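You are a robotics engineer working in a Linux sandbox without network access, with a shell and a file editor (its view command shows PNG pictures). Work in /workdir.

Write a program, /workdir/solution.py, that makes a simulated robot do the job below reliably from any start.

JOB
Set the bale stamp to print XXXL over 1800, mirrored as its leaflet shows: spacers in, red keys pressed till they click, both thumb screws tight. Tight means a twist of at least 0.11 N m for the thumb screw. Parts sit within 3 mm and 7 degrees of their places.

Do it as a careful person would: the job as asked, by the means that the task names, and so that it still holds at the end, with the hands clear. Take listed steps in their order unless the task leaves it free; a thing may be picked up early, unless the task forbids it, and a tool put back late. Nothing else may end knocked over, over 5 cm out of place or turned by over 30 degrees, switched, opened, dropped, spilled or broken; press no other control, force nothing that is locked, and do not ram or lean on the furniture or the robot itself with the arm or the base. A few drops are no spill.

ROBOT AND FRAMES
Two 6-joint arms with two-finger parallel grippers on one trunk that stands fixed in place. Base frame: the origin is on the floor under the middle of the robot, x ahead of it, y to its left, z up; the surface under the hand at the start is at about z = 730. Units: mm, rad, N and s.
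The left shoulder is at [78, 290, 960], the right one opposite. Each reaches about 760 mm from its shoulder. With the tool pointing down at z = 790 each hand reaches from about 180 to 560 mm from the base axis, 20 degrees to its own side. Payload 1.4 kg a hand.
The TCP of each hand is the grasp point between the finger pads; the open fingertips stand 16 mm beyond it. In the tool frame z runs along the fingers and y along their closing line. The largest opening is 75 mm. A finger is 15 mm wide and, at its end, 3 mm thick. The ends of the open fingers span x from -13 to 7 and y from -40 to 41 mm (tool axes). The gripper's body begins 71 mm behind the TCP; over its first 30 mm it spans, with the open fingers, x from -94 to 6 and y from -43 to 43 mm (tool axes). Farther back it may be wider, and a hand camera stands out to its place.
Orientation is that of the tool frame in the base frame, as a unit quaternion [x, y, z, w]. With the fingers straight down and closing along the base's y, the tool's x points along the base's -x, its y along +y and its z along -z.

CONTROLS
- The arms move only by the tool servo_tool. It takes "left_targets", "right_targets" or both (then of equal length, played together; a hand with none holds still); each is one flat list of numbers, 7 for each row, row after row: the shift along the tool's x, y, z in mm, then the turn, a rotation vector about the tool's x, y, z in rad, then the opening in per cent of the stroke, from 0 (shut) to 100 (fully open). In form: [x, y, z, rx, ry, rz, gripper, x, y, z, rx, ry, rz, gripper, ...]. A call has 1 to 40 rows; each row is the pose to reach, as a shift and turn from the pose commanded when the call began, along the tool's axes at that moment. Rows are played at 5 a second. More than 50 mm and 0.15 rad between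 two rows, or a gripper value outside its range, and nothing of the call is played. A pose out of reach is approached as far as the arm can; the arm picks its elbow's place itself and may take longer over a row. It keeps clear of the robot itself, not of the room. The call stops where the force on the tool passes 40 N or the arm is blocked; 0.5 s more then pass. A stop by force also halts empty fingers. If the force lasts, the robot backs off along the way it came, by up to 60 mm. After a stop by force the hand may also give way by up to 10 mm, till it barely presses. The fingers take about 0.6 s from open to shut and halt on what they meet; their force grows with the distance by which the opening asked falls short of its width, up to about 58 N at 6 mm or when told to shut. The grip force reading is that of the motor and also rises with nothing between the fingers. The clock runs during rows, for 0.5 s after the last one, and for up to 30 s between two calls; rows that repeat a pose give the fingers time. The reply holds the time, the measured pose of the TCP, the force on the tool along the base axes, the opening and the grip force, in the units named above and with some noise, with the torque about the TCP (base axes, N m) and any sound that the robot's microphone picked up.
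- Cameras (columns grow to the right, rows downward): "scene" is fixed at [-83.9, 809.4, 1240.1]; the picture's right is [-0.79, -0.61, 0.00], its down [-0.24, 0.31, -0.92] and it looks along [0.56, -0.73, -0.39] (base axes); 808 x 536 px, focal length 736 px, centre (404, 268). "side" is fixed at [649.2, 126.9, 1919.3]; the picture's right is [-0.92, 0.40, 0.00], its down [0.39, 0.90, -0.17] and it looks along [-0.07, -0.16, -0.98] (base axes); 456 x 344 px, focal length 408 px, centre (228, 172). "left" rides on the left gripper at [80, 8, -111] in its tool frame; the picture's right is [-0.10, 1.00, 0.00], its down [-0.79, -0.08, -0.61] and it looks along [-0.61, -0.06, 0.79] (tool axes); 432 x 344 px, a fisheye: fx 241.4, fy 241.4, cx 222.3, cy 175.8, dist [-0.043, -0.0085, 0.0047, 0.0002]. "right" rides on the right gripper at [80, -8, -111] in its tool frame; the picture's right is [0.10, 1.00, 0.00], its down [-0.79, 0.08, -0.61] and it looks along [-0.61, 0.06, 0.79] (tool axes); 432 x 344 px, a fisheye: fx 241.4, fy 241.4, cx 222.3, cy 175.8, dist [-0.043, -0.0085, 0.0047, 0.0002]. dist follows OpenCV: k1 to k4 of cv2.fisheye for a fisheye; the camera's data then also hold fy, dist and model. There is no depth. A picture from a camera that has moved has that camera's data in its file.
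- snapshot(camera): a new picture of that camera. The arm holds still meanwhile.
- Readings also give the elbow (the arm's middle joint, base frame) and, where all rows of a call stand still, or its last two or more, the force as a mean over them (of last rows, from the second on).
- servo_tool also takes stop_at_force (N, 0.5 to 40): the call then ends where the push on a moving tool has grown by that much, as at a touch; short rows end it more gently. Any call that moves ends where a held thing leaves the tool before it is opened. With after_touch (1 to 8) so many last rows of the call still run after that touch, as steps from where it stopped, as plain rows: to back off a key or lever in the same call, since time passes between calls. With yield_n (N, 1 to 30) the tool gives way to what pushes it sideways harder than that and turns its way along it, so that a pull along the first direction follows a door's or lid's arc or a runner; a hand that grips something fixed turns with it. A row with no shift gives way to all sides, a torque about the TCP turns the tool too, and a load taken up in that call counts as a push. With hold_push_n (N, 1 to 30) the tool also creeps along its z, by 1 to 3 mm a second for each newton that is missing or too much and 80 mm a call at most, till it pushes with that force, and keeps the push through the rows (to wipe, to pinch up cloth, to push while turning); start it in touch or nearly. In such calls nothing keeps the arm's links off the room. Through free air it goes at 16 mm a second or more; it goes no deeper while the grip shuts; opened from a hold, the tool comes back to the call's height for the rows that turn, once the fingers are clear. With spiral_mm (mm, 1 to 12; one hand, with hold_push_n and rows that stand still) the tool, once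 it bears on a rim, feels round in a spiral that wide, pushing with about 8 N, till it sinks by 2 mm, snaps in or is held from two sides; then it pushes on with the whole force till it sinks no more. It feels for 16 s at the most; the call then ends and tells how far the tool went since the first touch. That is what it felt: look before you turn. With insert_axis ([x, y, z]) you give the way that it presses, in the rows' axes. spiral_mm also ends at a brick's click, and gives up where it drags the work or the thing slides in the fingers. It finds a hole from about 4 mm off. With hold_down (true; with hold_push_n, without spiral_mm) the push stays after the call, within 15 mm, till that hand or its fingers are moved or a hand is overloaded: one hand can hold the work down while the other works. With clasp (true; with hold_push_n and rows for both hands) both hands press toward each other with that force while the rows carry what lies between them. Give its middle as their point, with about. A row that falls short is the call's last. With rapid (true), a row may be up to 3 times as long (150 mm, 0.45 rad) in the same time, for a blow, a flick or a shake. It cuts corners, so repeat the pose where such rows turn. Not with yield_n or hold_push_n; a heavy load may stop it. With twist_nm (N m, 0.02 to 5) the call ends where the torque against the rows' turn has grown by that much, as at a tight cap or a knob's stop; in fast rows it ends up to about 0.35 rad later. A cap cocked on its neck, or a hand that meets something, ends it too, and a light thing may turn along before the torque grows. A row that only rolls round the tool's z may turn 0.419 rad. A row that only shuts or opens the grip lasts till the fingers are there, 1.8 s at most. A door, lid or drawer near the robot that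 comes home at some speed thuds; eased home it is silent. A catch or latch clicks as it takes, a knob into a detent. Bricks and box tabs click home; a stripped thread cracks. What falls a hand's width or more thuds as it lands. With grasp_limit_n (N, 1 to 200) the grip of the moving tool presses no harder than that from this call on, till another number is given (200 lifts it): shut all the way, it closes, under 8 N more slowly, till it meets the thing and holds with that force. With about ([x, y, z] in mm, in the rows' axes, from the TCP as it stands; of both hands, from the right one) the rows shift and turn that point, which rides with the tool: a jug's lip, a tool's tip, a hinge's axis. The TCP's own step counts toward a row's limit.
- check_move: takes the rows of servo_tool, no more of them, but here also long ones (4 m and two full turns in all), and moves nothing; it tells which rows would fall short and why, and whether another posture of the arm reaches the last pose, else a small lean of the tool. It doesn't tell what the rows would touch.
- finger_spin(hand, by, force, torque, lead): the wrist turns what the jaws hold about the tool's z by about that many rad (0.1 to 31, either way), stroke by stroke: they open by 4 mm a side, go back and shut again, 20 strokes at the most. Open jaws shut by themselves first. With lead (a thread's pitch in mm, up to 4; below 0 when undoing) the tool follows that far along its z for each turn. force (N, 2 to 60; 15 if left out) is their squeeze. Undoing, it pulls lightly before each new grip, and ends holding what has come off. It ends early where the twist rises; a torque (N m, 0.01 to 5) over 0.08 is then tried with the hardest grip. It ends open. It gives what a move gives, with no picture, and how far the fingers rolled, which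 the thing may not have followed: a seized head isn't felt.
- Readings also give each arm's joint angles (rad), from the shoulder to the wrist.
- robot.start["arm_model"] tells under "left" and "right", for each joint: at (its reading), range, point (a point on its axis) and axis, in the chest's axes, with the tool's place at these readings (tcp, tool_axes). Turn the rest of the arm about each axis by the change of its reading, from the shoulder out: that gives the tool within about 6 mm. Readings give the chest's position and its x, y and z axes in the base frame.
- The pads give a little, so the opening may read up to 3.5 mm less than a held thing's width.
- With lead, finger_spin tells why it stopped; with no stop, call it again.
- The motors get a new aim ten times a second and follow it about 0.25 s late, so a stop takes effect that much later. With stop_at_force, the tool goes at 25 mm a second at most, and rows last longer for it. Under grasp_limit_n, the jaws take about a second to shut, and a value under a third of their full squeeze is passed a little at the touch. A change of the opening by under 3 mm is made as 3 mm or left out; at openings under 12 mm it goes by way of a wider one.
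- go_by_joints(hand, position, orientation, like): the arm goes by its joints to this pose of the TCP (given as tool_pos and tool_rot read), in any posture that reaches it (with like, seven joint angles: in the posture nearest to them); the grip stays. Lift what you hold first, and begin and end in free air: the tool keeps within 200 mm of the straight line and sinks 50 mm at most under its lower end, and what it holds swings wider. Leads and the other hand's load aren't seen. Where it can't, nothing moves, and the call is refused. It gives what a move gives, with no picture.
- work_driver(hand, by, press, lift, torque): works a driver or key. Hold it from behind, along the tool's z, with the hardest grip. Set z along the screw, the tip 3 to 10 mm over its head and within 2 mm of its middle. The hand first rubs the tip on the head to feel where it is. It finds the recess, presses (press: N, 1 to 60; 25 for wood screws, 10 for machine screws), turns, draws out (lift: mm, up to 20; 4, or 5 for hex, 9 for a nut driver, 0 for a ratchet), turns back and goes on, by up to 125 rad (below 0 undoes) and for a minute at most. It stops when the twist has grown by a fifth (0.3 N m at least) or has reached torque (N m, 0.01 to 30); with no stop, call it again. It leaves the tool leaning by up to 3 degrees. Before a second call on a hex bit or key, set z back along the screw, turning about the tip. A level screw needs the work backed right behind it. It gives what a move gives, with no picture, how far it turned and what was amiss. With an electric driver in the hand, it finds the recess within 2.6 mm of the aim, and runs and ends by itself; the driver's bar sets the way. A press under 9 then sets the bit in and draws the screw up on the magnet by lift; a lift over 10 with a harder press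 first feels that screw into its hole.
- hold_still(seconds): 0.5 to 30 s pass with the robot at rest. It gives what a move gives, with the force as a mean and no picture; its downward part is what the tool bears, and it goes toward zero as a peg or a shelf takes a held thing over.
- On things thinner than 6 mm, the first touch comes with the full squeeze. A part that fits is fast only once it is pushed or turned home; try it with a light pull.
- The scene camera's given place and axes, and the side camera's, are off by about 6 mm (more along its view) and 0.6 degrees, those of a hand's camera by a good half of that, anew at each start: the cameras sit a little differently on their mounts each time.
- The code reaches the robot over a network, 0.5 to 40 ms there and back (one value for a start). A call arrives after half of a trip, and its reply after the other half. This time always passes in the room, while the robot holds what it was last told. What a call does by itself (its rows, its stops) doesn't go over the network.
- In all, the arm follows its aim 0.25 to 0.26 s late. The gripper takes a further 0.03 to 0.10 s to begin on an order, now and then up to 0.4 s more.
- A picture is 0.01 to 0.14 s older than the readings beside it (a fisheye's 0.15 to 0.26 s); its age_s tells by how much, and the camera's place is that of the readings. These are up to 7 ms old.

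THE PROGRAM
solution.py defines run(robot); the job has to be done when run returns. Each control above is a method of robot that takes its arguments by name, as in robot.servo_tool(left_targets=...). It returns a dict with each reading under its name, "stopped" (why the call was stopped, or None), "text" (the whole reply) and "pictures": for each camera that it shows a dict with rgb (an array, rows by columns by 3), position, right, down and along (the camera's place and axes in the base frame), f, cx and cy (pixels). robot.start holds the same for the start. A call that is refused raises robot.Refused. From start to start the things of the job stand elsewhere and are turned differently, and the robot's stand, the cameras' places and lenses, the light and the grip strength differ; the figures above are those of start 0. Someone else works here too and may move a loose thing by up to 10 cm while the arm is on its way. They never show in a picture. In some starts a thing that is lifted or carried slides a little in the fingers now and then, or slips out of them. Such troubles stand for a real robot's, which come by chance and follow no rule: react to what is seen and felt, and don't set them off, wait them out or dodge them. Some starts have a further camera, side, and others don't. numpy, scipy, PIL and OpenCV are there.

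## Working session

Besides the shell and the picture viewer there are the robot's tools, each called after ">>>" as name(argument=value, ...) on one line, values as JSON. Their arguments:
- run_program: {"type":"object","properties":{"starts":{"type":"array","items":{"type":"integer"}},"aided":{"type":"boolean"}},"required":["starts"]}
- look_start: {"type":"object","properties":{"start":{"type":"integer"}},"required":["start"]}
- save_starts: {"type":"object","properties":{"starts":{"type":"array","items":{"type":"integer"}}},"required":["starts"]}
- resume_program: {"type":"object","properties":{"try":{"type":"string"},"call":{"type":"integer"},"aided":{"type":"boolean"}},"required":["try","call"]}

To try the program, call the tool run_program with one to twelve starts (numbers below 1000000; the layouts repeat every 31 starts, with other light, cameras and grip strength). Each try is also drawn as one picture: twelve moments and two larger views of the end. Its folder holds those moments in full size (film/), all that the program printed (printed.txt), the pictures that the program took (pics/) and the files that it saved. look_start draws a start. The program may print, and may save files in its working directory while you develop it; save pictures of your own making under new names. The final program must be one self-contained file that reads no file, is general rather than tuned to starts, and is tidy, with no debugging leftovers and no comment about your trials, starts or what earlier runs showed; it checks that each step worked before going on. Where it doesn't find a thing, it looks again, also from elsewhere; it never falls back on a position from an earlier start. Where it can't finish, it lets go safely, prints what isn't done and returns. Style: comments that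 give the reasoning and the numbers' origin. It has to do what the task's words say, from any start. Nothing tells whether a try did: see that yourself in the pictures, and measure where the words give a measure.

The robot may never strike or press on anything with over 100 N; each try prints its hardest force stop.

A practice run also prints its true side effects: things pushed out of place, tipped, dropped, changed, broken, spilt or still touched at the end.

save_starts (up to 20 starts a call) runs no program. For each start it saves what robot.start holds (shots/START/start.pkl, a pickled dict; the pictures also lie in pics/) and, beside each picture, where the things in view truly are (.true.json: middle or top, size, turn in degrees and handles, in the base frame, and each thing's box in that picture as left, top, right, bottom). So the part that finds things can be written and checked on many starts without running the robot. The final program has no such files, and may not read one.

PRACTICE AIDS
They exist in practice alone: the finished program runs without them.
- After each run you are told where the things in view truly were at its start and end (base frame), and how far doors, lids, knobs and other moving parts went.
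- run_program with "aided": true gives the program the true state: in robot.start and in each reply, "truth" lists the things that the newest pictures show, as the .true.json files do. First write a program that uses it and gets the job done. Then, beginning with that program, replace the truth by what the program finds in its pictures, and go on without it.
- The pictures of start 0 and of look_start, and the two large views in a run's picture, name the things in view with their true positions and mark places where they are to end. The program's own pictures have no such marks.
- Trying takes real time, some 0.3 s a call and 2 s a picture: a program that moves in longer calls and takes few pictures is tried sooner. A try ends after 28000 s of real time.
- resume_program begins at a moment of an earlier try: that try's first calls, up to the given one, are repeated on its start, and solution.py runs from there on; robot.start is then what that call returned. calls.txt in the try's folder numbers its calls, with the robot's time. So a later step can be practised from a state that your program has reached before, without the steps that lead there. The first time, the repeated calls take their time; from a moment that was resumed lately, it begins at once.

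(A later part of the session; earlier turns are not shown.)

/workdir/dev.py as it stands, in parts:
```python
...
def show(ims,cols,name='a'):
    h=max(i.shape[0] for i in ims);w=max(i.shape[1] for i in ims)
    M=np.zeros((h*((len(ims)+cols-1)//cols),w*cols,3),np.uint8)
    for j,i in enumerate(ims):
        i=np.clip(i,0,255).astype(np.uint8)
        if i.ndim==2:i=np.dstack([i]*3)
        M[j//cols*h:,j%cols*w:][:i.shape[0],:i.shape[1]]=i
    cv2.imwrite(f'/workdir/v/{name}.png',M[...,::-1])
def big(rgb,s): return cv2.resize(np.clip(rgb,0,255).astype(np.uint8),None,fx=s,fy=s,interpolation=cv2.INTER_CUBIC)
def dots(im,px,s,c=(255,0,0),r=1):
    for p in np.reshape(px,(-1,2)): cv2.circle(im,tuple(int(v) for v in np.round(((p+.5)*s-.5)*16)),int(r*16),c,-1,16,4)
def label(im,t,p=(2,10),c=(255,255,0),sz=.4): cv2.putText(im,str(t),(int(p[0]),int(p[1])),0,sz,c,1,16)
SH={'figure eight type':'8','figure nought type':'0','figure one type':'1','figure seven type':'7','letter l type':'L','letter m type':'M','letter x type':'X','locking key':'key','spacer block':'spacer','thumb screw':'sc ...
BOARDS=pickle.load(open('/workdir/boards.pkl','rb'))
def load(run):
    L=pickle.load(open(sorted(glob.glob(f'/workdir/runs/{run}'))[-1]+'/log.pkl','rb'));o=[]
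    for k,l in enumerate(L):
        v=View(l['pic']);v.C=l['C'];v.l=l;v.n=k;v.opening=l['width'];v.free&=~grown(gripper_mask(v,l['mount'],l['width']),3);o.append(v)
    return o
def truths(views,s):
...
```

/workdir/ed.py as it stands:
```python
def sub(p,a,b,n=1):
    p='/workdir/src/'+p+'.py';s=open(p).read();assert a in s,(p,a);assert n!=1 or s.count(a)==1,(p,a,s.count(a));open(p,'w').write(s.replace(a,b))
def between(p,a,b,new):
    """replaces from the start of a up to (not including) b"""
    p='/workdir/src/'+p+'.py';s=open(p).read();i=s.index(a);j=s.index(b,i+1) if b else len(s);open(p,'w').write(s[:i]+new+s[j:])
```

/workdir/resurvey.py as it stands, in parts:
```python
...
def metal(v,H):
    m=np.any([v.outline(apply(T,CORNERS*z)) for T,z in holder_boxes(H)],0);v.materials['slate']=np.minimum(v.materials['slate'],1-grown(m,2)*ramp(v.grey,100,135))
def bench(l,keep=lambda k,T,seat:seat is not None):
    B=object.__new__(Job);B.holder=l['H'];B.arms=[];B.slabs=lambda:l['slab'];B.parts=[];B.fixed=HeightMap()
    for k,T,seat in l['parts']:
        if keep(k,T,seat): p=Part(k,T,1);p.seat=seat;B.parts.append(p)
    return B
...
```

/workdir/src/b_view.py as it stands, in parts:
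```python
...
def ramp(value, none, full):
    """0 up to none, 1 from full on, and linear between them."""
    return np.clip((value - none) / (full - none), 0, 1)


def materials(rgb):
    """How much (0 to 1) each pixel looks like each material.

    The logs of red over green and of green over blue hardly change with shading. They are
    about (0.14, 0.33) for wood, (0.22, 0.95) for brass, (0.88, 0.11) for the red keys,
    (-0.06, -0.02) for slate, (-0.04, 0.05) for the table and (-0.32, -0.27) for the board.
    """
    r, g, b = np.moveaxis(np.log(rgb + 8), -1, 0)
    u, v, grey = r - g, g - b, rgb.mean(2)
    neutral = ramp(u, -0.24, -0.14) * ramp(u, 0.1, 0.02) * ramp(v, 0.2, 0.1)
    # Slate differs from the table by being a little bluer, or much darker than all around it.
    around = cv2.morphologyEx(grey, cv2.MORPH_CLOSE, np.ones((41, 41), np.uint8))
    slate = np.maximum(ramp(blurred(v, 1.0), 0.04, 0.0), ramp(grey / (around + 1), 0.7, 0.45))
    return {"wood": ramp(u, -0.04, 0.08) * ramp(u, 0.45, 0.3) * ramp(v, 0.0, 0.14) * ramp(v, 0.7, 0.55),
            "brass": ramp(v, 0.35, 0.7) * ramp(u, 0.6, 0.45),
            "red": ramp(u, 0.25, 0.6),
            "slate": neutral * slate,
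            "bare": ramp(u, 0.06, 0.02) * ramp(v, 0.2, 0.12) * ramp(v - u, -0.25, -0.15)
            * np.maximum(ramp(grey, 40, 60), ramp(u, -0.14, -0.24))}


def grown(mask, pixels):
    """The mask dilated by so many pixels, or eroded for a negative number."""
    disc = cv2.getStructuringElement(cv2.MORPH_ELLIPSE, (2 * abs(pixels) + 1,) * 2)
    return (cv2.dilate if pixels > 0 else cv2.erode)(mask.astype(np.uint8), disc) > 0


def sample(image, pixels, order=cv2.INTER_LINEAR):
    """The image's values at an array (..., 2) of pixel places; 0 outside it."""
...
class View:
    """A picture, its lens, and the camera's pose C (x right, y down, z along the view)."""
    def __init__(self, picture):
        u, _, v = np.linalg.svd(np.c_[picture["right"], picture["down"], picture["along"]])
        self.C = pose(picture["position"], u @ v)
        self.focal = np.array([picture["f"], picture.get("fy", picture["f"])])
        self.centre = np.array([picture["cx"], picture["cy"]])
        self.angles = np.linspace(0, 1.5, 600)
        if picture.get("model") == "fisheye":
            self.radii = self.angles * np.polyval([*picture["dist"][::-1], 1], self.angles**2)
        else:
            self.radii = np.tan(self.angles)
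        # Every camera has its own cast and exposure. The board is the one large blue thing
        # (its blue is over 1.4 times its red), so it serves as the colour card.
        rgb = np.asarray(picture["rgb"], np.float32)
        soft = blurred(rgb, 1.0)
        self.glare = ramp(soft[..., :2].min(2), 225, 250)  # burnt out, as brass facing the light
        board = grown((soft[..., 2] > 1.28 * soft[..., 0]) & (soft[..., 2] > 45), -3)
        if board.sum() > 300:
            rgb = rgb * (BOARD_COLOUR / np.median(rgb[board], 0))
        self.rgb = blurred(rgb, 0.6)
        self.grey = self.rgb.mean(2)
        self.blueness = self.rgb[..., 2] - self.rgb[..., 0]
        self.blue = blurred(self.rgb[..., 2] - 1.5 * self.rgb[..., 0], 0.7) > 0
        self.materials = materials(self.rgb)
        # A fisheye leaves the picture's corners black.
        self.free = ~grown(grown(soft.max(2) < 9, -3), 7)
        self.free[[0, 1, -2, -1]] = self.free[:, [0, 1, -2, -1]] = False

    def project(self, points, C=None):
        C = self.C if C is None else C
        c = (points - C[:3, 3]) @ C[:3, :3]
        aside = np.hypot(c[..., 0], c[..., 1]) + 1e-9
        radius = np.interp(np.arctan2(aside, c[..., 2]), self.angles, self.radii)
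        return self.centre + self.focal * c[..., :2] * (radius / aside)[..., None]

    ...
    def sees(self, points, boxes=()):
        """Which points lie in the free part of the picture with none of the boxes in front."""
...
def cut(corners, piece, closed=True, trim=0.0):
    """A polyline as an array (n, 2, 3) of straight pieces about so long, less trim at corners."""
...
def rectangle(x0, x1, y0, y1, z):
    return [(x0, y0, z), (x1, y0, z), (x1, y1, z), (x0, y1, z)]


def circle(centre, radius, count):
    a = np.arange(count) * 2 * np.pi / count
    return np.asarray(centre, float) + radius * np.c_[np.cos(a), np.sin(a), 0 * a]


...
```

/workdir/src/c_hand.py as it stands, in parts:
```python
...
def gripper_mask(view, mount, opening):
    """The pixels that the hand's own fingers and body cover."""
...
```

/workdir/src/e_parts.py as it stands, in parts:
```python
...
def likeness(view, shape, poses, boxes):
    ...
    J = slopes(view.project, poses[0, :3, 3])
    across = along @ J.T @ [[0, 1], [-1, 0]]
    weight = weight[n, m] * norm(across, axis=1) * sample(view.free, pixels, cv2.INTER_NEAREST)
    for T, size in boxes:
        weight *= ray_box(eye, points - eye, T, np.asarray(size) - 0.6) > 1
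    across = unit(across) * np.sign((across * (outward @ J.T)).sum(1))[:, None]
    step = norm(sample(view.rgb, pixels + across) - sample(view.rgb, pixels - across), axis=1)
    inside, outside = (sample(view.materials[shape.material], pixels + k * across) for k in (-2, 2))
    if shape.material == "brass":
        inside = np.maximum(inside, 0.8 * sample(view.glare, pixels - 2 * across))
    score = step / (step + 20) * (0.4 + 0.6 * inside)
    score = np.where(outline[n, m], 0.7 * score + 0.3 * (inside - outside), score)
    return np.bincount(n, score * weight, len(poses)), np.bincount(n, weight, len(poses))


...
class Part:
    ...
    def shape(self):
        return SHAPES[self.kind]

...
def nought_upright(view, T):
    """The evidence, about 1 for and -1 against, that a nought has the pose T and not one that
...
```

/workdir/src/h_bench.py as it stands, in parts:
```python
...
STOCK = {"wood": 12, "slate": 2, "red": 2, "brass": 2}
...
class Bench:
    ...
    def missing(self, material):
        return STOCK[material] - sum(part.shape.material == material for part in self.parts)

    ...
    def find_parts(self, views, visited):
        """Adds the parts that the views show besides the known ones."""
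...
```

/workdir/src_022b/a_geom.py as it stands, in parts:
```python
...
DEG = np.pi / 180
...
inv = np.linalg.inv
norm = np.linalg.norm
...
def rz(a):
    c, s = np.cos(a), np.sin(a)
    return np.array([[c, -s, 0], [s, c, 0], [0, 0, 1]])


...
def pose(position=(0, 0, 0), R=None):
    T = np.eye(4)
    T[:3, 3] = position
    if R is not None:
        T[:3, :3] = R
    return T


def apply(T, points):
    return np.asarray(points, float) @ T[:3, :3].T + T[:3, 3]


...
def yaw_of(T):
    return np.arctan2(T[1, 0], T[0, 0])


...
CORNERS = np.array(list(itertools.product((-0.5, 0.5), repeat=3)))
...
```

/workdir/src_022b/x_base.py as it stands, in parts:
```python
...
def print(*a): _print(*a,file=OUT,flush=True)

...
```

```bash
cd /workdir && cat > t34.py <<'EOF'
from dev import *
L=pickle.load(open('/tmp/l37.pkl','rb'))
V=[]
for k,l in enumerate(L):
    v=View(l['pic']);v.C=l['C'];v.l=l;v.n=k;v.opening=l['width'];v.free&=~grown(gripper_mask(v,l['mount'],l['width']),3);V.append(v)
tr=truths(V[:34],37)
for t in tr: print(t['kind'],t['p'].round(),t['tilt'],end='; ')
print()
for k in (0,3,4,12,13,14,15,16):
    v=V[k];raw=np.asarray(v.l['pic']['rgb'],np.float32);o=[]
    for t in tr:
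        pts=t['p']+circle((0,0,9.5),8.5,16)
        if v.sees(pts).all() and norm(v.C[:3,3]-t['p'])<350:
            c=sample(raw,v.project(pts));c=c[np.argsort(c.sum(1))[-6:]].mean(0);o.append(t['kind']+str(c.astype(int)))
    print(k,*o)
EOF
python t34.py
```

```text
X [  66. -151.   12.] 0; X [  82. -109.   12.] 0; X [ 48. -57.  12.] 0; L [-340. -134.    1.] 90; spacer [-164. -158.   10.] 0; 1 [-269.   59.   12.] 0; 8 [-279.  -30.   12.] 0; 0 [-177.   40.   12.] 0; 0 [-286.  -98.   12.] 0; spacer [157. -76.  10.] 0; key [314.  -6.  11.] 0; key [276. -99.  11.] 0; screw [204. 153.  11.] 0; screw [ 236. -163.   11.] 0; 7 [-126. -115.   12.] 0; M [-64. -50.  12.] 0; 
0 X[254 235 165] X[249 213 150] X[250 216 159] 8[254 241 179] 0[254 235 173] 0[252 243 182] spacer[159 156 157] 7[254 254 206] M[231 183 122]
3 spacer[101 104 108] 1[239 207 156] 8[226 180 122] 0[251 222 160] 0[177 141  98] 7[240 217 163] M[245 213 146]
4 L[254 254 222] spacer[103  99  96] 8[226 186 133] 0[229 194 141] 7[251 212 148] M[254 252 182]
12 spacer[211 203 196] 8[253 250 191] 0[253 250 188] 0[254 254 207] 7[254 253 183]
13 L[254 254 244] 1[251 230 166] 8[254 253 217] 0[254 254 226]
14 spacer[126 118 111] 1[252 252 201] 8[250 219 158] 7[255 254 215]
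15 1[251 249 194] 0[237 195 144] M[254 249 184]
16 X[255 253 201] X[254 253 192] 1[255 253 192] 0[243 204 147] 7[141 111  77] M[254 253 185]
```

```bash
cd /workdir && ls -la runs/025_start37/log.pkl runs/025_start48/log.pkl; cat t31.py | head -30; cat > t35.py <<'EOF'
from dev import *
L=pickle.load(open('runs/025_start37/log.pkl','rb'));W=BOARDS[6]
for k,l in enumerate(L):
    if l['tag'] not in('visit','study'): continue
    v=None
    for t in l['truth']:
        if SH.get(t['name'])!='0' or t['tilt']>3: continue
        p=apply(inv(W),t['centre'])
        if norm(l['C'][:3,3]-p)>200: continue
        if v is None: v=View(l['pic']);v.C=l['C'];v.free&=~grown(gripper_mask(v,l['mount'],l['width']),3)
        T=pose([*p[:2],12],rz(t['yaw']*DEG-yaw_of(W)))
        if not v.sees(apply(T,CORNERS*22)).all(): continue
        c=sample(np.asarray(l['pic']['rgb'],np.float32),v.project(apply(T,[[0,0,10]])))[0]
        print(k,l['cam'][0],p.round(),c.astype(int),'%.2f'%nought_upright(v,T),end=' | ')
EOF
python t35.py
```

```text
-rw-r--r-- 1 agent agent 233614333 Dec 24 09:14 runs/025_start37/log.pkl
-rw-r--r-- 1 agent agent 201344966 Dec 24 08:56 runs/025_start48/log.pkl
from dev import *
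L=pickle.load(open('runs/025_start37/log.pkl','rb'))[:50];pickle.dump(L,open('/tmp/l37.pkl','wb'))
print([(k,l['tag'],l['cam'][0]) for k,l in enumerate(L) if l['tag']!='tour'])
o=[]
for k in (0,5,11,13,14,15):
    l=L[k];v=View(l['pic']);m=v.materials
    o+=[l['pic']['rgb'][:230],np.dstack([m['wood'],m['brass'],v.glare])[:230]*255]
show(o,4)
58 l [-177.   40.   12.] [253 235 147] 1.20 | 76 l [-286.  -98.   12.] [255 255 215] 1.20 | 97 l [-286.  -98.   12.] [255 255 188] 1.20 | 117 l [-177.   40.   12.] [254 241 161] 1.20 | 132 l [-286.  -98.   12.] [255 255 212] 1.20 | 167 l [-286.  -98.   12.] [255 255 200] 1.20 | 185 l [-177.   40.   12.] [254 247 166] 1.20 | 203 l [-286.  -98.   12.] [255 254 188] 1.20 | 238 l [-286.  -98.   12.] [255 255 188] 1.20 | 269 l [-286.  -98.   12.] [255 255 207] 1.20 | 302 l [-177.   40.   12.] [249 245 175] -0.38 | 302 l [-286.  -98.   12.] [255 255 195] 1.20 | 303 l [-286.  -98.   12.] [255 254 191] 1.20 | 365 l [-177.   40.   12.] [254 223 140] 1.20 | 367 l [-286.  -98.   12.] [255 255 213] 1.20 | 402 l [-286.  -98.   12.] [255 255 204] 1.20 | 435 l [-286.  -98.   12.] [254 254 175] -0.62 | 450 l [-177.   40.   12.] [255 255 165] 1.20 | 451 l [-177.   40.   12.] [255 244 163] 1.20 | 468 l [-286.  -98.   12.] [255 254 193] 1.20 | 483 l [-177.   40.   12.] [253 232 154] 1.20 | 498 l [-286.  -98.   12.] [255 254 192] 1.20 | 514 l [-286.  -98.   12.] [254 254 187] 1.20 | 
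```

```bash
cd /workdir && cat > e1.py <<'EOF'
from ed import *
sub('b_view','''def materials(rgb):
    """How much (0 to 1) each pixel looks like each material.
''','''def materials(rgb, burnt):
    """How much (0 to 1) each pixel looks like each material. burnt marks saturated channels.
''')
sub('b_view','''    neutral = ramp(u, -0.24''','''    # In bright light red burns out first, then green. What is left of the blue's shortfall
    # still tells wood from the table, and the lost ratios are taken as theirs.
    u = np.where(burnt[..., 0], np.maximum(u, np.interp(v, (0.07, 0.16), (-0.04, 0.14))), u)
    v = np.where(burnt[..., 1], np.maximum(v, np.interp(v, (0.07, 0.16), (0.05, 0.33))), v)
    neutral = ramp(u, -0.24''')
sub('b_view','materials(self.rgb)','materials(self.rgb, soft > 240)')
sub('b_view','# burnt out, as brass facing the light','# burnt out, as wood or brass facing the light')
sub('e_parts','if shape.material == "brass":','if shape.material in ("wood", "brass"):')
EOF
python e1.py; cat > t36.py <<'EOF'
from resurvey import *
import dev;dev.say=say
L=pickle.load(open('/tmp/l37.pkl','rb'))
V=[]
for k,l in enumerate(L):
    v=View(l['pic']);v.C=l['C'];v.l=l;v.n=k;v.opening=l['width'];v.free&=~grown(gripper_mask(v,l['mount'],l['width']),3);V.append(v)
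tr=truths(V[:34],37)
for sel in (V[22:34],V[12:34]):
    B=bench(V[30].l)
    for v in sel: metal(v,B.holder)
    B.visit=lambda *a:False;B.find_parts(sel,[])
    for p in B.parts:
        m=min(tr,key=lambda t:norm(t['p']-p.place));print(p.kind,'%.2f'%p.score,m['kind'],'%.1f'%norm(m['p']-p.place),end=' | ')
    print({m:B.missing(m) for m in STOCK})
o=[]
for k in (0,4,12,13,14,15):
    v=V[k];m=v.materials
    o+=[v.l['pic']['rgb'][:230],np.dstack([m['wood'],m['slate'],v.glare])[:230]*255]
show(o,4)
EOF
python t36.py
```

```text
spacer 0.65 spacer 1.0 | key 0.73 key 0.1 | spacer 0.58 spacer 1.1 | key 0.72 key 0.3 | narrow 0.52 1 1.2 | wide 0.57 0 1.1 | screw 0.63 screw 1.1 | narrow 0.60 7 1.5 | wide 0.62 M 1.1 | narrow 0.57 X 1.3 | narrow 0.57 8 1.8 | narrow 0.56 X 1.4 | stand 0.70 key 74.0 | narrow 0.53 X 2.3 | stand 0.68 screw 67.4 | wide 0.46 0 1.1 | screw 0.60 screw 0.8 | narrow 0.57 L 0.5 | {'wood': 0, 'slate': 0, 'red': 0, 'brass': 0}
spacer 0.62 spacer 0.9 | spacer 0.56 spacer 1.2 | key 0.73 key 0.1 | key 0.68 key 0.5 | narrow 0.53 1 1.3 | screw 0.65 screw 1.2 | wide 0.59 0 1.0 | narrow 0.55 8 1.8 | narrow 0.58 X 1.5 | wide 0.56 M 1.3 | narrow 0.60 7 1.3 | stand 0.68 key 74.2 | narrow 0.54 X 1.7 | stand 0.68 screw 67.1 | screw 0.56 screw 0.8 | wide 0.57 X 1.6 | wide 0.50 0 1.1 | narrow 0.58 L 0.7 | {'wood': 0, 'slate': 0, 'red': 0, 'brass': 0}
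```

View /workdir/v/a.png

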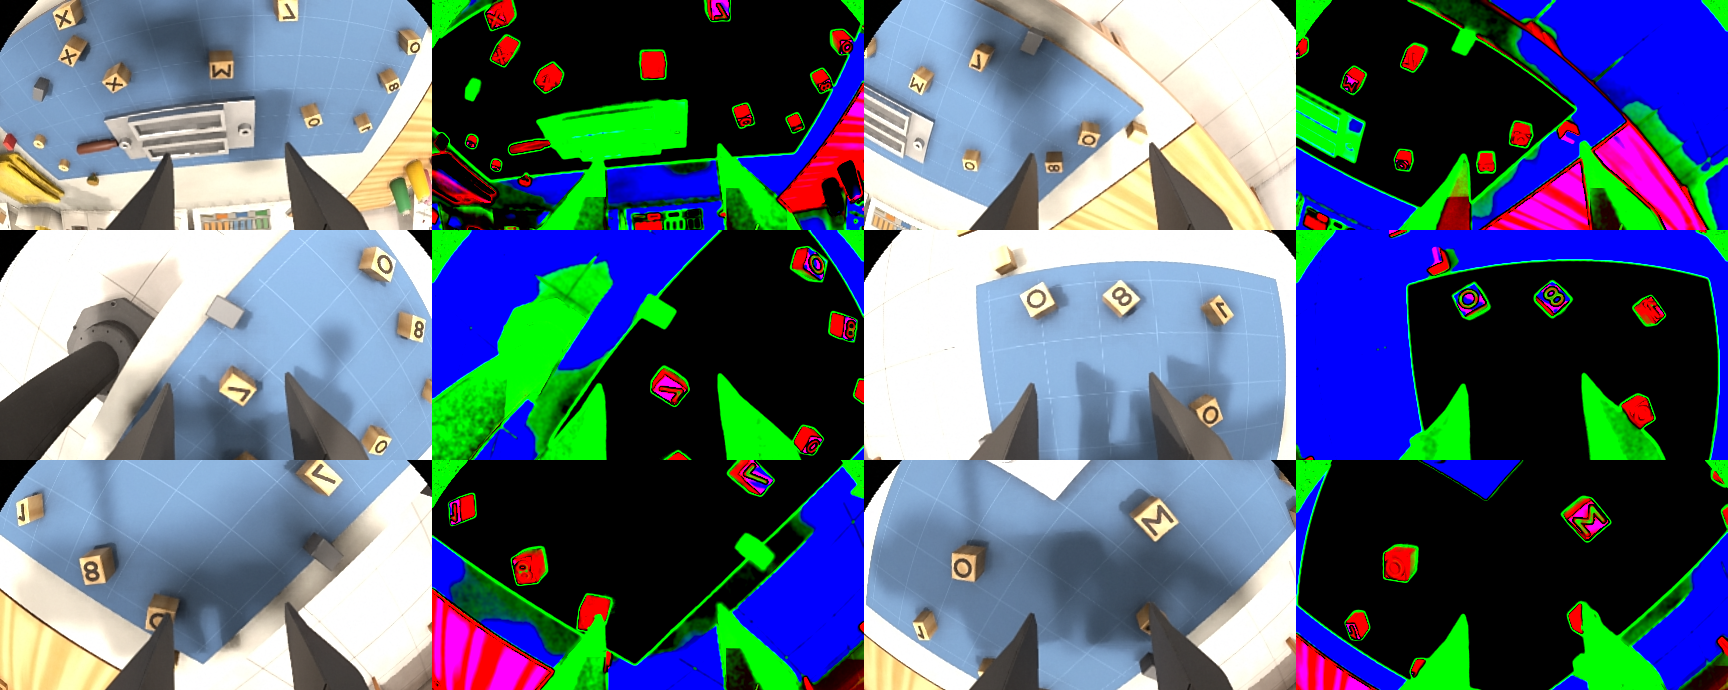

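```bash
cd /workdir && cat > e1.py <<'EOF'
from ed import *
between('b_view','    # In bright light red burns','    neutral = ramp','''    # In bright light red burns out first, then green, and blur spreads that by 2 pixels. What
    # is left of the blue's shortfall still tells wood from the table; the lost ratios are theirs.
    red_lost = burnt[..., 0] | (grown(burnt[..., 0], 2) & (v > 0.04))
    u = np.where(red_lost, np.maximum(u, np.interp(v, (0.06, 0.14), (-0.04, 0.14))), u)
    v = np.where(burnt[..., 1], np.maximum(v, np.interp(v, (0.06, 0.14), (0.05, 0.33))), v)
''')
sub('b_view','''        self.glare = ramp(soft[..., :2].min(2), 225, 250)  # burnt out, as wood or brass facing the light
''','''        # Wood and brass that face the light may burn out to nearly white.
        self.glare = cv2.dilate(ramp(soft[..., :2].min(2), 225, 250), np.ones((3, 3)))
''')
EOF
python e1.py; python t36.py
```

```text
spacer 0.65 spacer 1.0 | key 0.73 key 0.1 | spacer 0.58 spacer 1.1 | key 0.72 key 0.3 | narrow 0.55 1 1.3 | wide 0.61 0 1.1 | narrow 0.61 7 1.6 | narrow 0.60 8 1.6 | narrow 0.63 X 1.8 | narrow 0.64 X 1.4 | wide 0.65 M 1.1 | stand 0.75 screw 67.0 | screw 0.63 screw 1.1 | narrow 0.60 0 1.1 | stand 0.73 key 73.7 | narrow 0.61 X 1.6 | screw 0.60 screw 0.8 | narrow 0.59 L 0.9 | {'wood': 0, 'slate': 0, 'red': 0, 'brass': 0}
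spacer 0.62 spacer 0.9 | spacer 0.56 spacer 1.2 | narrow 0.58 1 1.2 | key 0.73 key 0.1 | wide 0.61 0 1.0 | key 0.68 key 0.5 | narrow 0.64 7 1.3 | wide 0.65 X 1.2 | narrow 0.64 X 1.4 | narrow 0.61 8 1.6 | screw 0.65 screw 1.2 | wide 0.66 M 1.0 | stand 0.74 screw 66.8 | stand 0.70 key 73.9 | wide 0.65 X 1.4 | wide 0.58 0 1.2 | screw 0.57 screw 0.8 | narrow 0.59 L 0.6 | {'wood': 0, 'slate': 0, 'red': 0, 'brass': 0}
```

```bash
cd /workdir && grep -n 'TROUBLE\|^survey\|^transfer spacer' runs/025_start48/out.txt | cut -c1-260 | head -50
```

```text
45:survey 0(-126,89)0.72 M(-65,-50)0.74 7(-127,-115)0.72 0(-275,110)0.71 X(-298,5)0.71 X(-51,147)0.70 1(-228,-150)0.72 X(-247,-16)0.71 screw(49,-84)0.75 spacer(242,-149)0.62 screw(125,177)0.75 stand(245,101)0.76 stand(245,20)0.75 wide^(-176,-195)0.64 L^(-351,-
129:TROUBLE a part slipped out of the fingers 
170:survey 0(-126,89)0.72 M(-65,-50)0.74 7(-127,-115)0.72 0(-275,110)0.71 screw(49,-84)0.75 spacer(242,-149)0.62 screw(125,177)0.75 stand(245,101)0.76 stand(245,20)0.75 key^(90,-179)0.62 key^(177,-194)0.65 narrow^(-261,-127)0.61 seated [0, 1, 2, 3, 4]
182:TROUBLE the narrow did not come to rest as it was put down 
203:survey 0(-126,89)0.72 M(-65,-50)0.74 7(-127,-115)0.72 0(-275,110)0.71 screw(49,-84)0.75 spacer(242,-149)0.62 screw(125,177)0.75 stand(245,101)0.76 stand(245,20)0.75 key^(90,-179)0.62 key^(177,-194)0.65 8^(-232,-105)0.76 spacer^(-28,8)0.57 seated [0, 1, 2, 
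205:transfer spacer [-28.47   7.64   8.36] [-0.99  0.04  0.15] left 6.87 False tilt 50 [  0.   -50.     9.63] [-0.95  0.26  0.15]
208:TROUBLE the spacer could not be gripped as it was seen 
240:survey 0(-126,89)0.72 M(-65,-50)0.74 7(-127,-115)0.72 0(-275,110)0.71 screw(49,-84)0.75 spacer(242,-149)0.62 screw(125,177)0.75 stand(245,101)0.76 stand(245,20)0.75 key^(90,-179)0.62 8^(-232,-105)0.76 key^(177,-194)0.65 seated [0, 1, 2, 3, 4]
288:transfer spacer [ 241.51 -149.02   10.5 ] [0. 0. 1.] left 0.45 True tilt -12 [-11.97  66.24  18.5 ] [0. 0. 1.]
300:TROUBLE no loose spacer was found 
330:survey M(-65,-50)0.74 7(-127,-115)0.72 screw(49,-84)0.75 screw(125,177)0.75 stand(245,101)0.76 stand(245,20)0.75 key^(90,-179)0.62 key^(176,-194)0.65 seated [0, 1, 2, 3, 4, 5, 6, 7, 8]
332:TROUBLE no loose spacer was found 
366:survey M(-65,-50)0.74 7(-127,-115)0.72 screw(49,-84)0.75 screw(125,177)0.75 stand(245,101)0.76 stand(245,20)0.75 key^(90,-179)0.62 spacer^(-27,66)0.55 key^(177,-194)0.66 seated [0, 1, 2, 3, 4, 5, 6, 7, 8]
368:transfer spacer [-26.55  65.76  11.66] [-0.04  0.99  0.15] left 6.08 False tilt 25 [-35.   125.     9.96] [-0.99 -0.01  0.15]
372:TROUBLE the spacer could not be gripped as it was seen 
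403:survey M(-65,-50)0.74 7(-127,-115)0.72 screw(49,-84)0.75 screw(125,177)0.75 stand(245,101)0.76 stand(245,20)0.75 key^(90,-179)0.62 key(182,-198)0.63 spacer^(-25,65)0.59 seated [0, 1, 2, 3, 4, 5, 6, 7, 8]
405:transfer spacer [-24.74  65.37  12.98] [ 0.98 -0.02  0.19] left 6.00 False tilt -12 [-35.   125.     9.54] [ 0.96 -0.28 -0.02]
409:TROUBLE the spacer could not be gripped as it was seen 
440:survey M(-65,-50)0.74 7(-127,-115)0.72 screw(49,-84)0.75 screw(125,177)0.75 stand(245,101)0.76 stand(245,20)0.75 key^(90,-179)0.62 spacer^(-26,62)0.63 key^(177,-194)0.66 seated [0, 1, 2, 3, 4, 5, 6, 7, 8]
442:transfer spacer [-26.33  61.72  12.24] [0.01 0.99 0.13] left 6.40 False tilt 12 [-35.   125.     8.84] [-0.86 -0.5   0.02]
446:TROUBLE the spacer could not be gripped as it was seen 
478:survey M(-65,-50)0.74 7(-127,-115)0.72 screw(49,-84)0.75 screw(125,177)0.75 stand(245,101)0.76 stand(245,20)0.75 key^(90,-179)0.62 key(184,-201)0.62 seated [0, 1, 2, 3, 4, 5, 6, 7, 8]
480:TROUBLE no loose spacer was found 
512:survey M(-65,-50)0.74 7(-127,-115)0.72 screw(49,-84)0.75 screw(125,177)0.75 stand(245,101)0.76 stand(245,20)0.75 key^(90,-179)0.62 spacer^(34,-193)0.49 key^(177,-195)0.66 seated [0, 1, 2, 3, 4, 5, 6, 7, 8]
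514:transfer spacer [  34.03 -193.47    1.  ] [-0.25 -0.97  0.  ] left 2.74 False tilt -12 [ -35. -125.   11.] [-1.  0.  0.]
517:TROUBLE the spacer could not be gripped as it was seen 
548:TROUBLE Matrix is not positive definite Traceback (most recent call last):
619:survey M(-65,-50)0.74 7(-127,-115)0.72 screw(49,-84)0.75 screw(125,177)0.75 stand(245,101)0.76 stand(245,20)0.75 key^(90,-179)0.62 spacer^(33,-193)0.46 key^(177,-194)0.66 seated [0, 1, 2, 3, 4, 5, 6, 7, 8]
621:transfer spacer [  33.34 -193.29    1.  ] [-0.23 -0.97 -0.  ] right 2.74 False tilt -12 [ 105. -125.   11.] [ 1. -0. -0.]
624:TROUBLE the spacer could not be gripped as it was seen 
656:survey M(-65,-50)0.74 7(-127,-115)0.72 screw(49,-84)0.75 screw(125,177)0.75 stand(245,101)0.76 stand(245,20)0.75 key^(90,-179)0.62 key^(177,-194)0.65 seated [0, 1, 2, 3, 4, 5, 6, 7, 8]
658:TROUBLE no loose spacer was found 
687:survey M(-65,-50)0.74 7(-127,-115)0.72 screw(49,-84)0.75 screw(125,177)0.75 stand(245,101)0.76 stand(245,20)0.75 key^(90,-179)0.62 key^(178,-194)0.68 spacer^(-25,66)0.64 seated [0, 1, 2, 3, 4, 5, 6, 7, 8]
689:transfer spacer [-24.89  66.05  13.33] [ 0.97 -0.03  0.23] right 4.05 False tilt 38 [ 105.   -100.     11.15] [-0.05 -0.01  1.  ]
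694:TROUBLE the spacer could not be gripped as it was seen 
725:survey M(-65,-50)0.74 7(-127,-115)0.72 screw(49,-84)0.75 screw(125,177)0.75 stand(245,101)0.76 stand(245,20)0.75 key^(90,-179)0.62 key^(176,-194)0.65 seated [0, 1, 2, 3, 4, 5, 6, 7, 8]
727:TROUBLE no loose spacer was found 
```

```bash
cd /workdir && sed -n '512,560p' runs/025_start48/out.txt | grep -v ' tour ' | cut -c1-200; cat > t37.py <<'EOF'
from dev import *
L=pickle.load(open('runs/025_start48/log.pkl','rb'))
P=np.array([34,-193,1.]);keep=[]
for k,l in enumerate(L):
    if k<34 or (l['tag']!='tour' and norm(l['C'][:3,3]-P)<300) or 300<=k<=313: l['k']=k;keep.append(l)
pickle.dump(keep,open('/tmp/l48.pkl','wb'))
print([(l['k'],l['tag']) for l in keep if l['tag']!='tour'])
EOF
python t37.py; cat > t38.py <<'EOF'
from resurvey import *
L=pickle.load(open('/tmp/l48.pkl','rb'));P=np.array([34,-193,1.]);o=[]
for l in L:
    v=View(l['pic']);v.C=l['C'];v.free&=~grown(gripper_mask(v,l['mount'],l['width']),3)
    if not v.sees(P[None]+[0,0,8],l['slab']).all() or norm(v.C[:3,3]-P)>450: continue
    x,y=v.project(P).astype(int);cr=lambda a:cv2.getRectSubPix(np.asarray(a,np.float32),(70,70),(int(x),int(y)))
    a=big(cr(l['pic']['rgb'])*1.4,3);label(a,'%d %s'%(l['k'],l['tag']));o+=[a,big(cr(v.materials['slate'])*255,3)]
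show(o[:40],8)
EOF
python t38.py
```

```text
survey M(-65,-50)0.74 7(-127,-115)0.72 screw(49,-84)0.75 screw(125,177)0.75 stand(245,101)0.76 stand(245,20)0.75 key^(90,-179)0.62 spacer^(34,-193)0.49 key^(177,-195)0.66 seated [0, 1, 2, 3, 4, 5, 6, 
step at call 770
transfer spacer [  34.03 -193.47    1.  ] [-0.25 -0.97  0.  ] left 2.74 False tilt -12 [ -35. -125.   11.] [-1.  0.  0.]
  look 310 l take [ 0.15  0.67 -0.18] 0.44 0.00 [18.23 38.39 -0.57] 
refit [0. 0. 0. 0. 0. 0.] 0.00
TROUBLE the spacer could not be gripped as it was seen 
step at call 773
    land r look_from h12 off [ 0.3 -0.4 -3.1] lag [ 3  4  1  5  9 16] [1.7, 2.7, -0.2] [0.69 0.88 0.88 1.32 1.55 0.96]
    land r look_from h12 off [ 0.9  0.2 -3. ] lag [  1  14 -17  18   7  10] [2.6, 2.9, 0.5] [0.73 1.   0.7  1.13 1.91 0.95]
  look 323 r visit [-1.    1.27  0.56] 0.71 0.00 [18.54 38.09 -0.83] STALE
    land r look_from h12 off [ 0.6  0.8 -2.9] lag [ 0  6 -4  5  7 13] [2.9, 2.0, -0.2] [0.69 0.89 0.88 1.32 1.54 0.96]
  look 336 l visit [-0.34  0.4   0.66] 0.67 0.00 [18.81 38.36 -0.88] STALE
TROUBLE Matrix is not positive definite Traceback (most recent call last):
  File "solution.py", line 2324, in run
    job.step()
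    ~~~~~~~~^^
  File "solution.py", line 2384, in step
    STATES.append((S.calls,copy.deepcopy(B.__dict__,{id(B.robot):0,id(B.fixed):B.fixed})));say('step at call',S.calls);return _step(B)
                                                                                                                              ~~~~~^^^
  File "solution.py", line 1956, in step
    return self.survey()
           ~~~~~~~~~~~^^
  File "solution.py", line 2378, in survey
    _survey(B);say('survey',' '.join('%s%s(%.0f,%.0f)%.2f'%(p.kind,'' if p.T[2,2]>.9 else '^',*p.place[:2],p.score) for p in B.parts if p.seat is None),'seated',sorted(p.seat for p in B.parts if p.sea
    ~~~~~~~^^^
[(12, 'visit'), (25, 'visit'), (26, 'study'), (27, 'study'), (28, 'study'), (29, 'study'), (30, 'study'), (31, 'study'), (32, 'study'), (33, 'study'), (36, 'drag'), (49, 'take'), (52, 'take'), (53, 'carry'), (54, 'set_block'), (55, 'take'), (68, 'visit'), (82, 'study'), (86, 'take'), (102, 'visit'), (103, 'visit'), (105, 'take'), (118, 'visit'), (119, 'visit'), (134, 'carry'), (135, 'put_down'), (136, 'take'), (137, 'carry'), (138, 'set_block'), (140, 'carry'), (141, 'set_block'), (160, 'visit'), (173, 'visit'), (186, 'visit'), (214, 'visit'), (241, 'visit'), (269, 'visit'), (295, 'visit'), (308, 'visit'), (309, 'visit'), (310, 'take'), (323, 'visit'), (336, 'visit'), (361, 'visit'), (363, 'take'), (376, 'visit'), (403, 'visit'), (431, 'visit')]
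```

View /workdir/v/a.png

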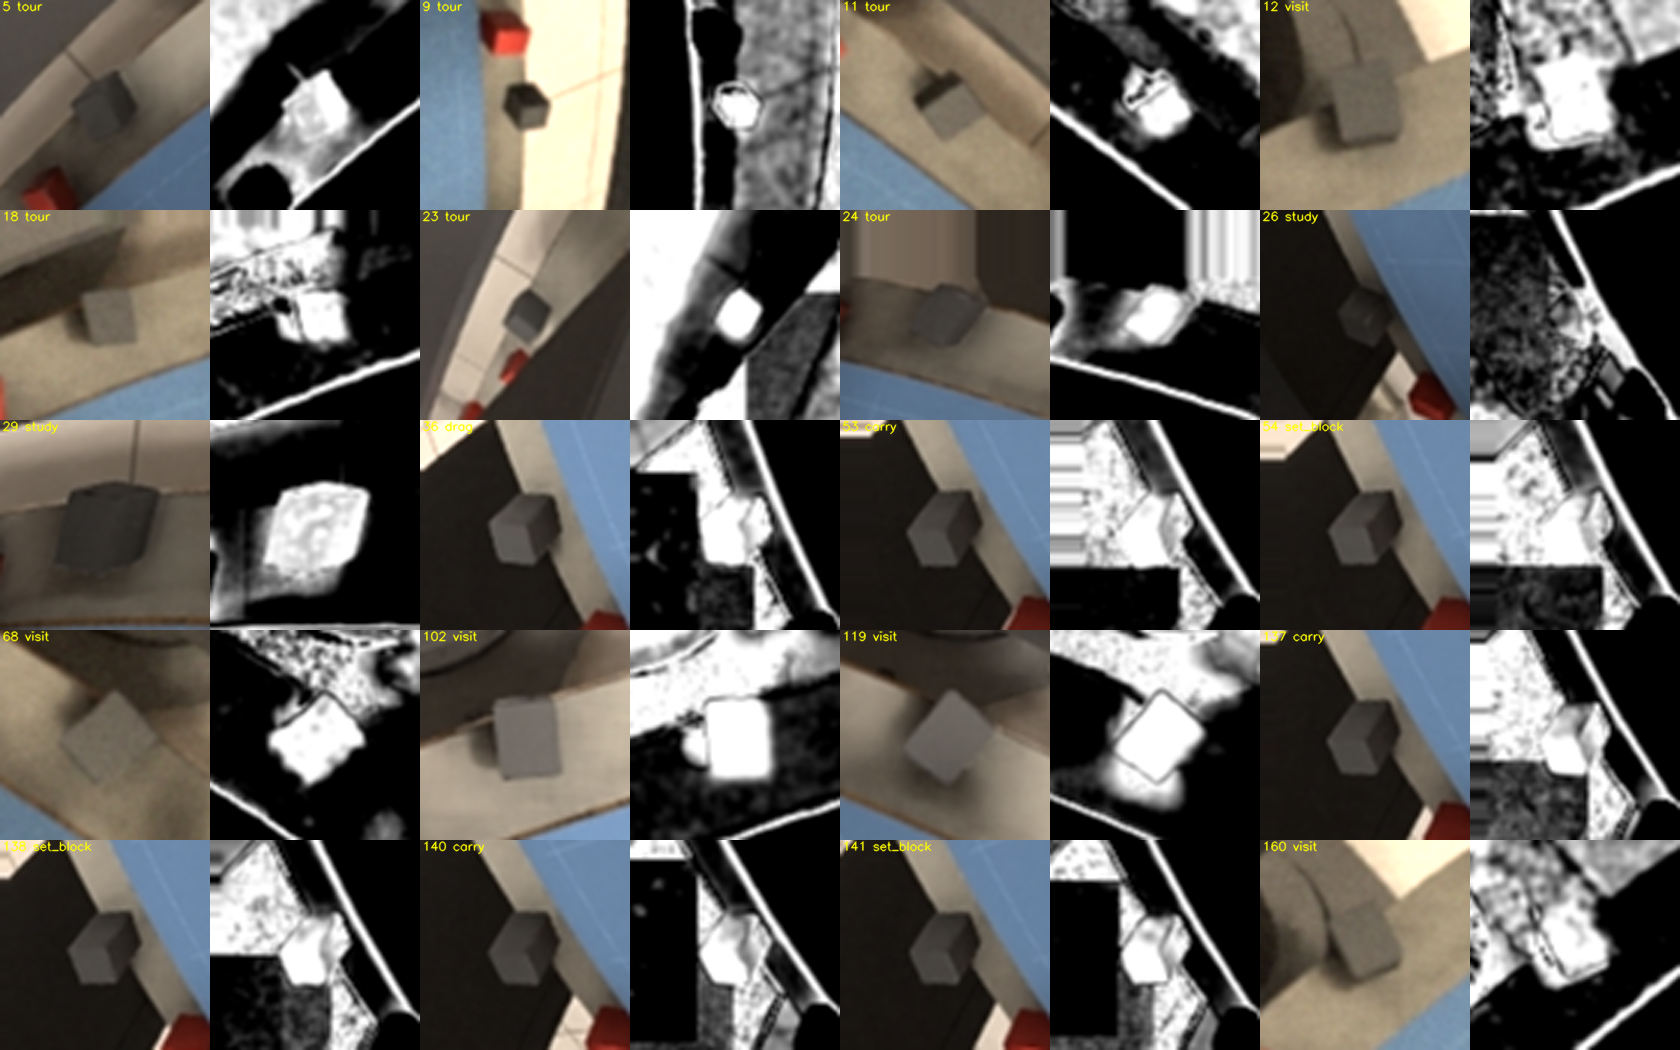

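```bash
cd /workdir && sed -n '560,600p' runs/025_start48/out.txt | grep -v ' tour \|~~' | cut -c1-160 | head -24; cat > t39.py <<'EOF'
from resurvey import *
L=pickle.load(open('/tmp/l48.pkl','rb'));P=np.array([34,-193,1.]);o=[]
for l in L:
    if l['k'] not in(310,363,336): continue
    v=View(l['pic']);v.C=l['C'];im=big(l['pic']['rgb']*1.2,1.3);dots(im,v.project(P),1.3,(255,0,0),2)
    for T,s in l['slab']:
        for z in(-.5,.5): dots(im,v.project(apply(T,cut(rectangle(-s[0]/2,s[0]/2,-s[1]/2,s[1]/2,z*s[2]),8).mean(1))),1.3,(0,255,0),.7)
    o.append(im)
show(o,3)
EOF
python t39.py
```

```text
  File "solution.py", line 1477, in survey
    self.visit(place, views, visited)
  File "solution.py", line 1493, in visit
    views += self.close_up(place, UP, self.tours * 50 * DEG)
  File "solution.py", line 1429, in close_up
    return [self.look_from(arm, T)] if arm else []
  File "solution.py", line 1397, in look_from
    return self.look(arm)
  File "solution.py", line 2364, in look
    S.B=B;C=A.expected_camera(A.q)[0];v=_look(B,A,*a,**k);tag=[f.name for f in traceback.extract_stack()[:-1] if not f.name.startswith(('look','close_up'))][-1]
  File "solution.py", line 1381, in look
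    self.locate(view, holder_mm)
  File "solution.py", line 1357, in locate
    view.arm.learn(view)
  File "solution.py", line 1050, in learn
    self.sightings[view.number] = (view.q, view.C, np.linalg.cholesky(information).T)
    r = gufunc(a, signature=signature)
    raise LinAlgError("Matrix is not positive definite")
numpy.linalg.LinAlgError: Matrix is not positive definite

step at call 830
```

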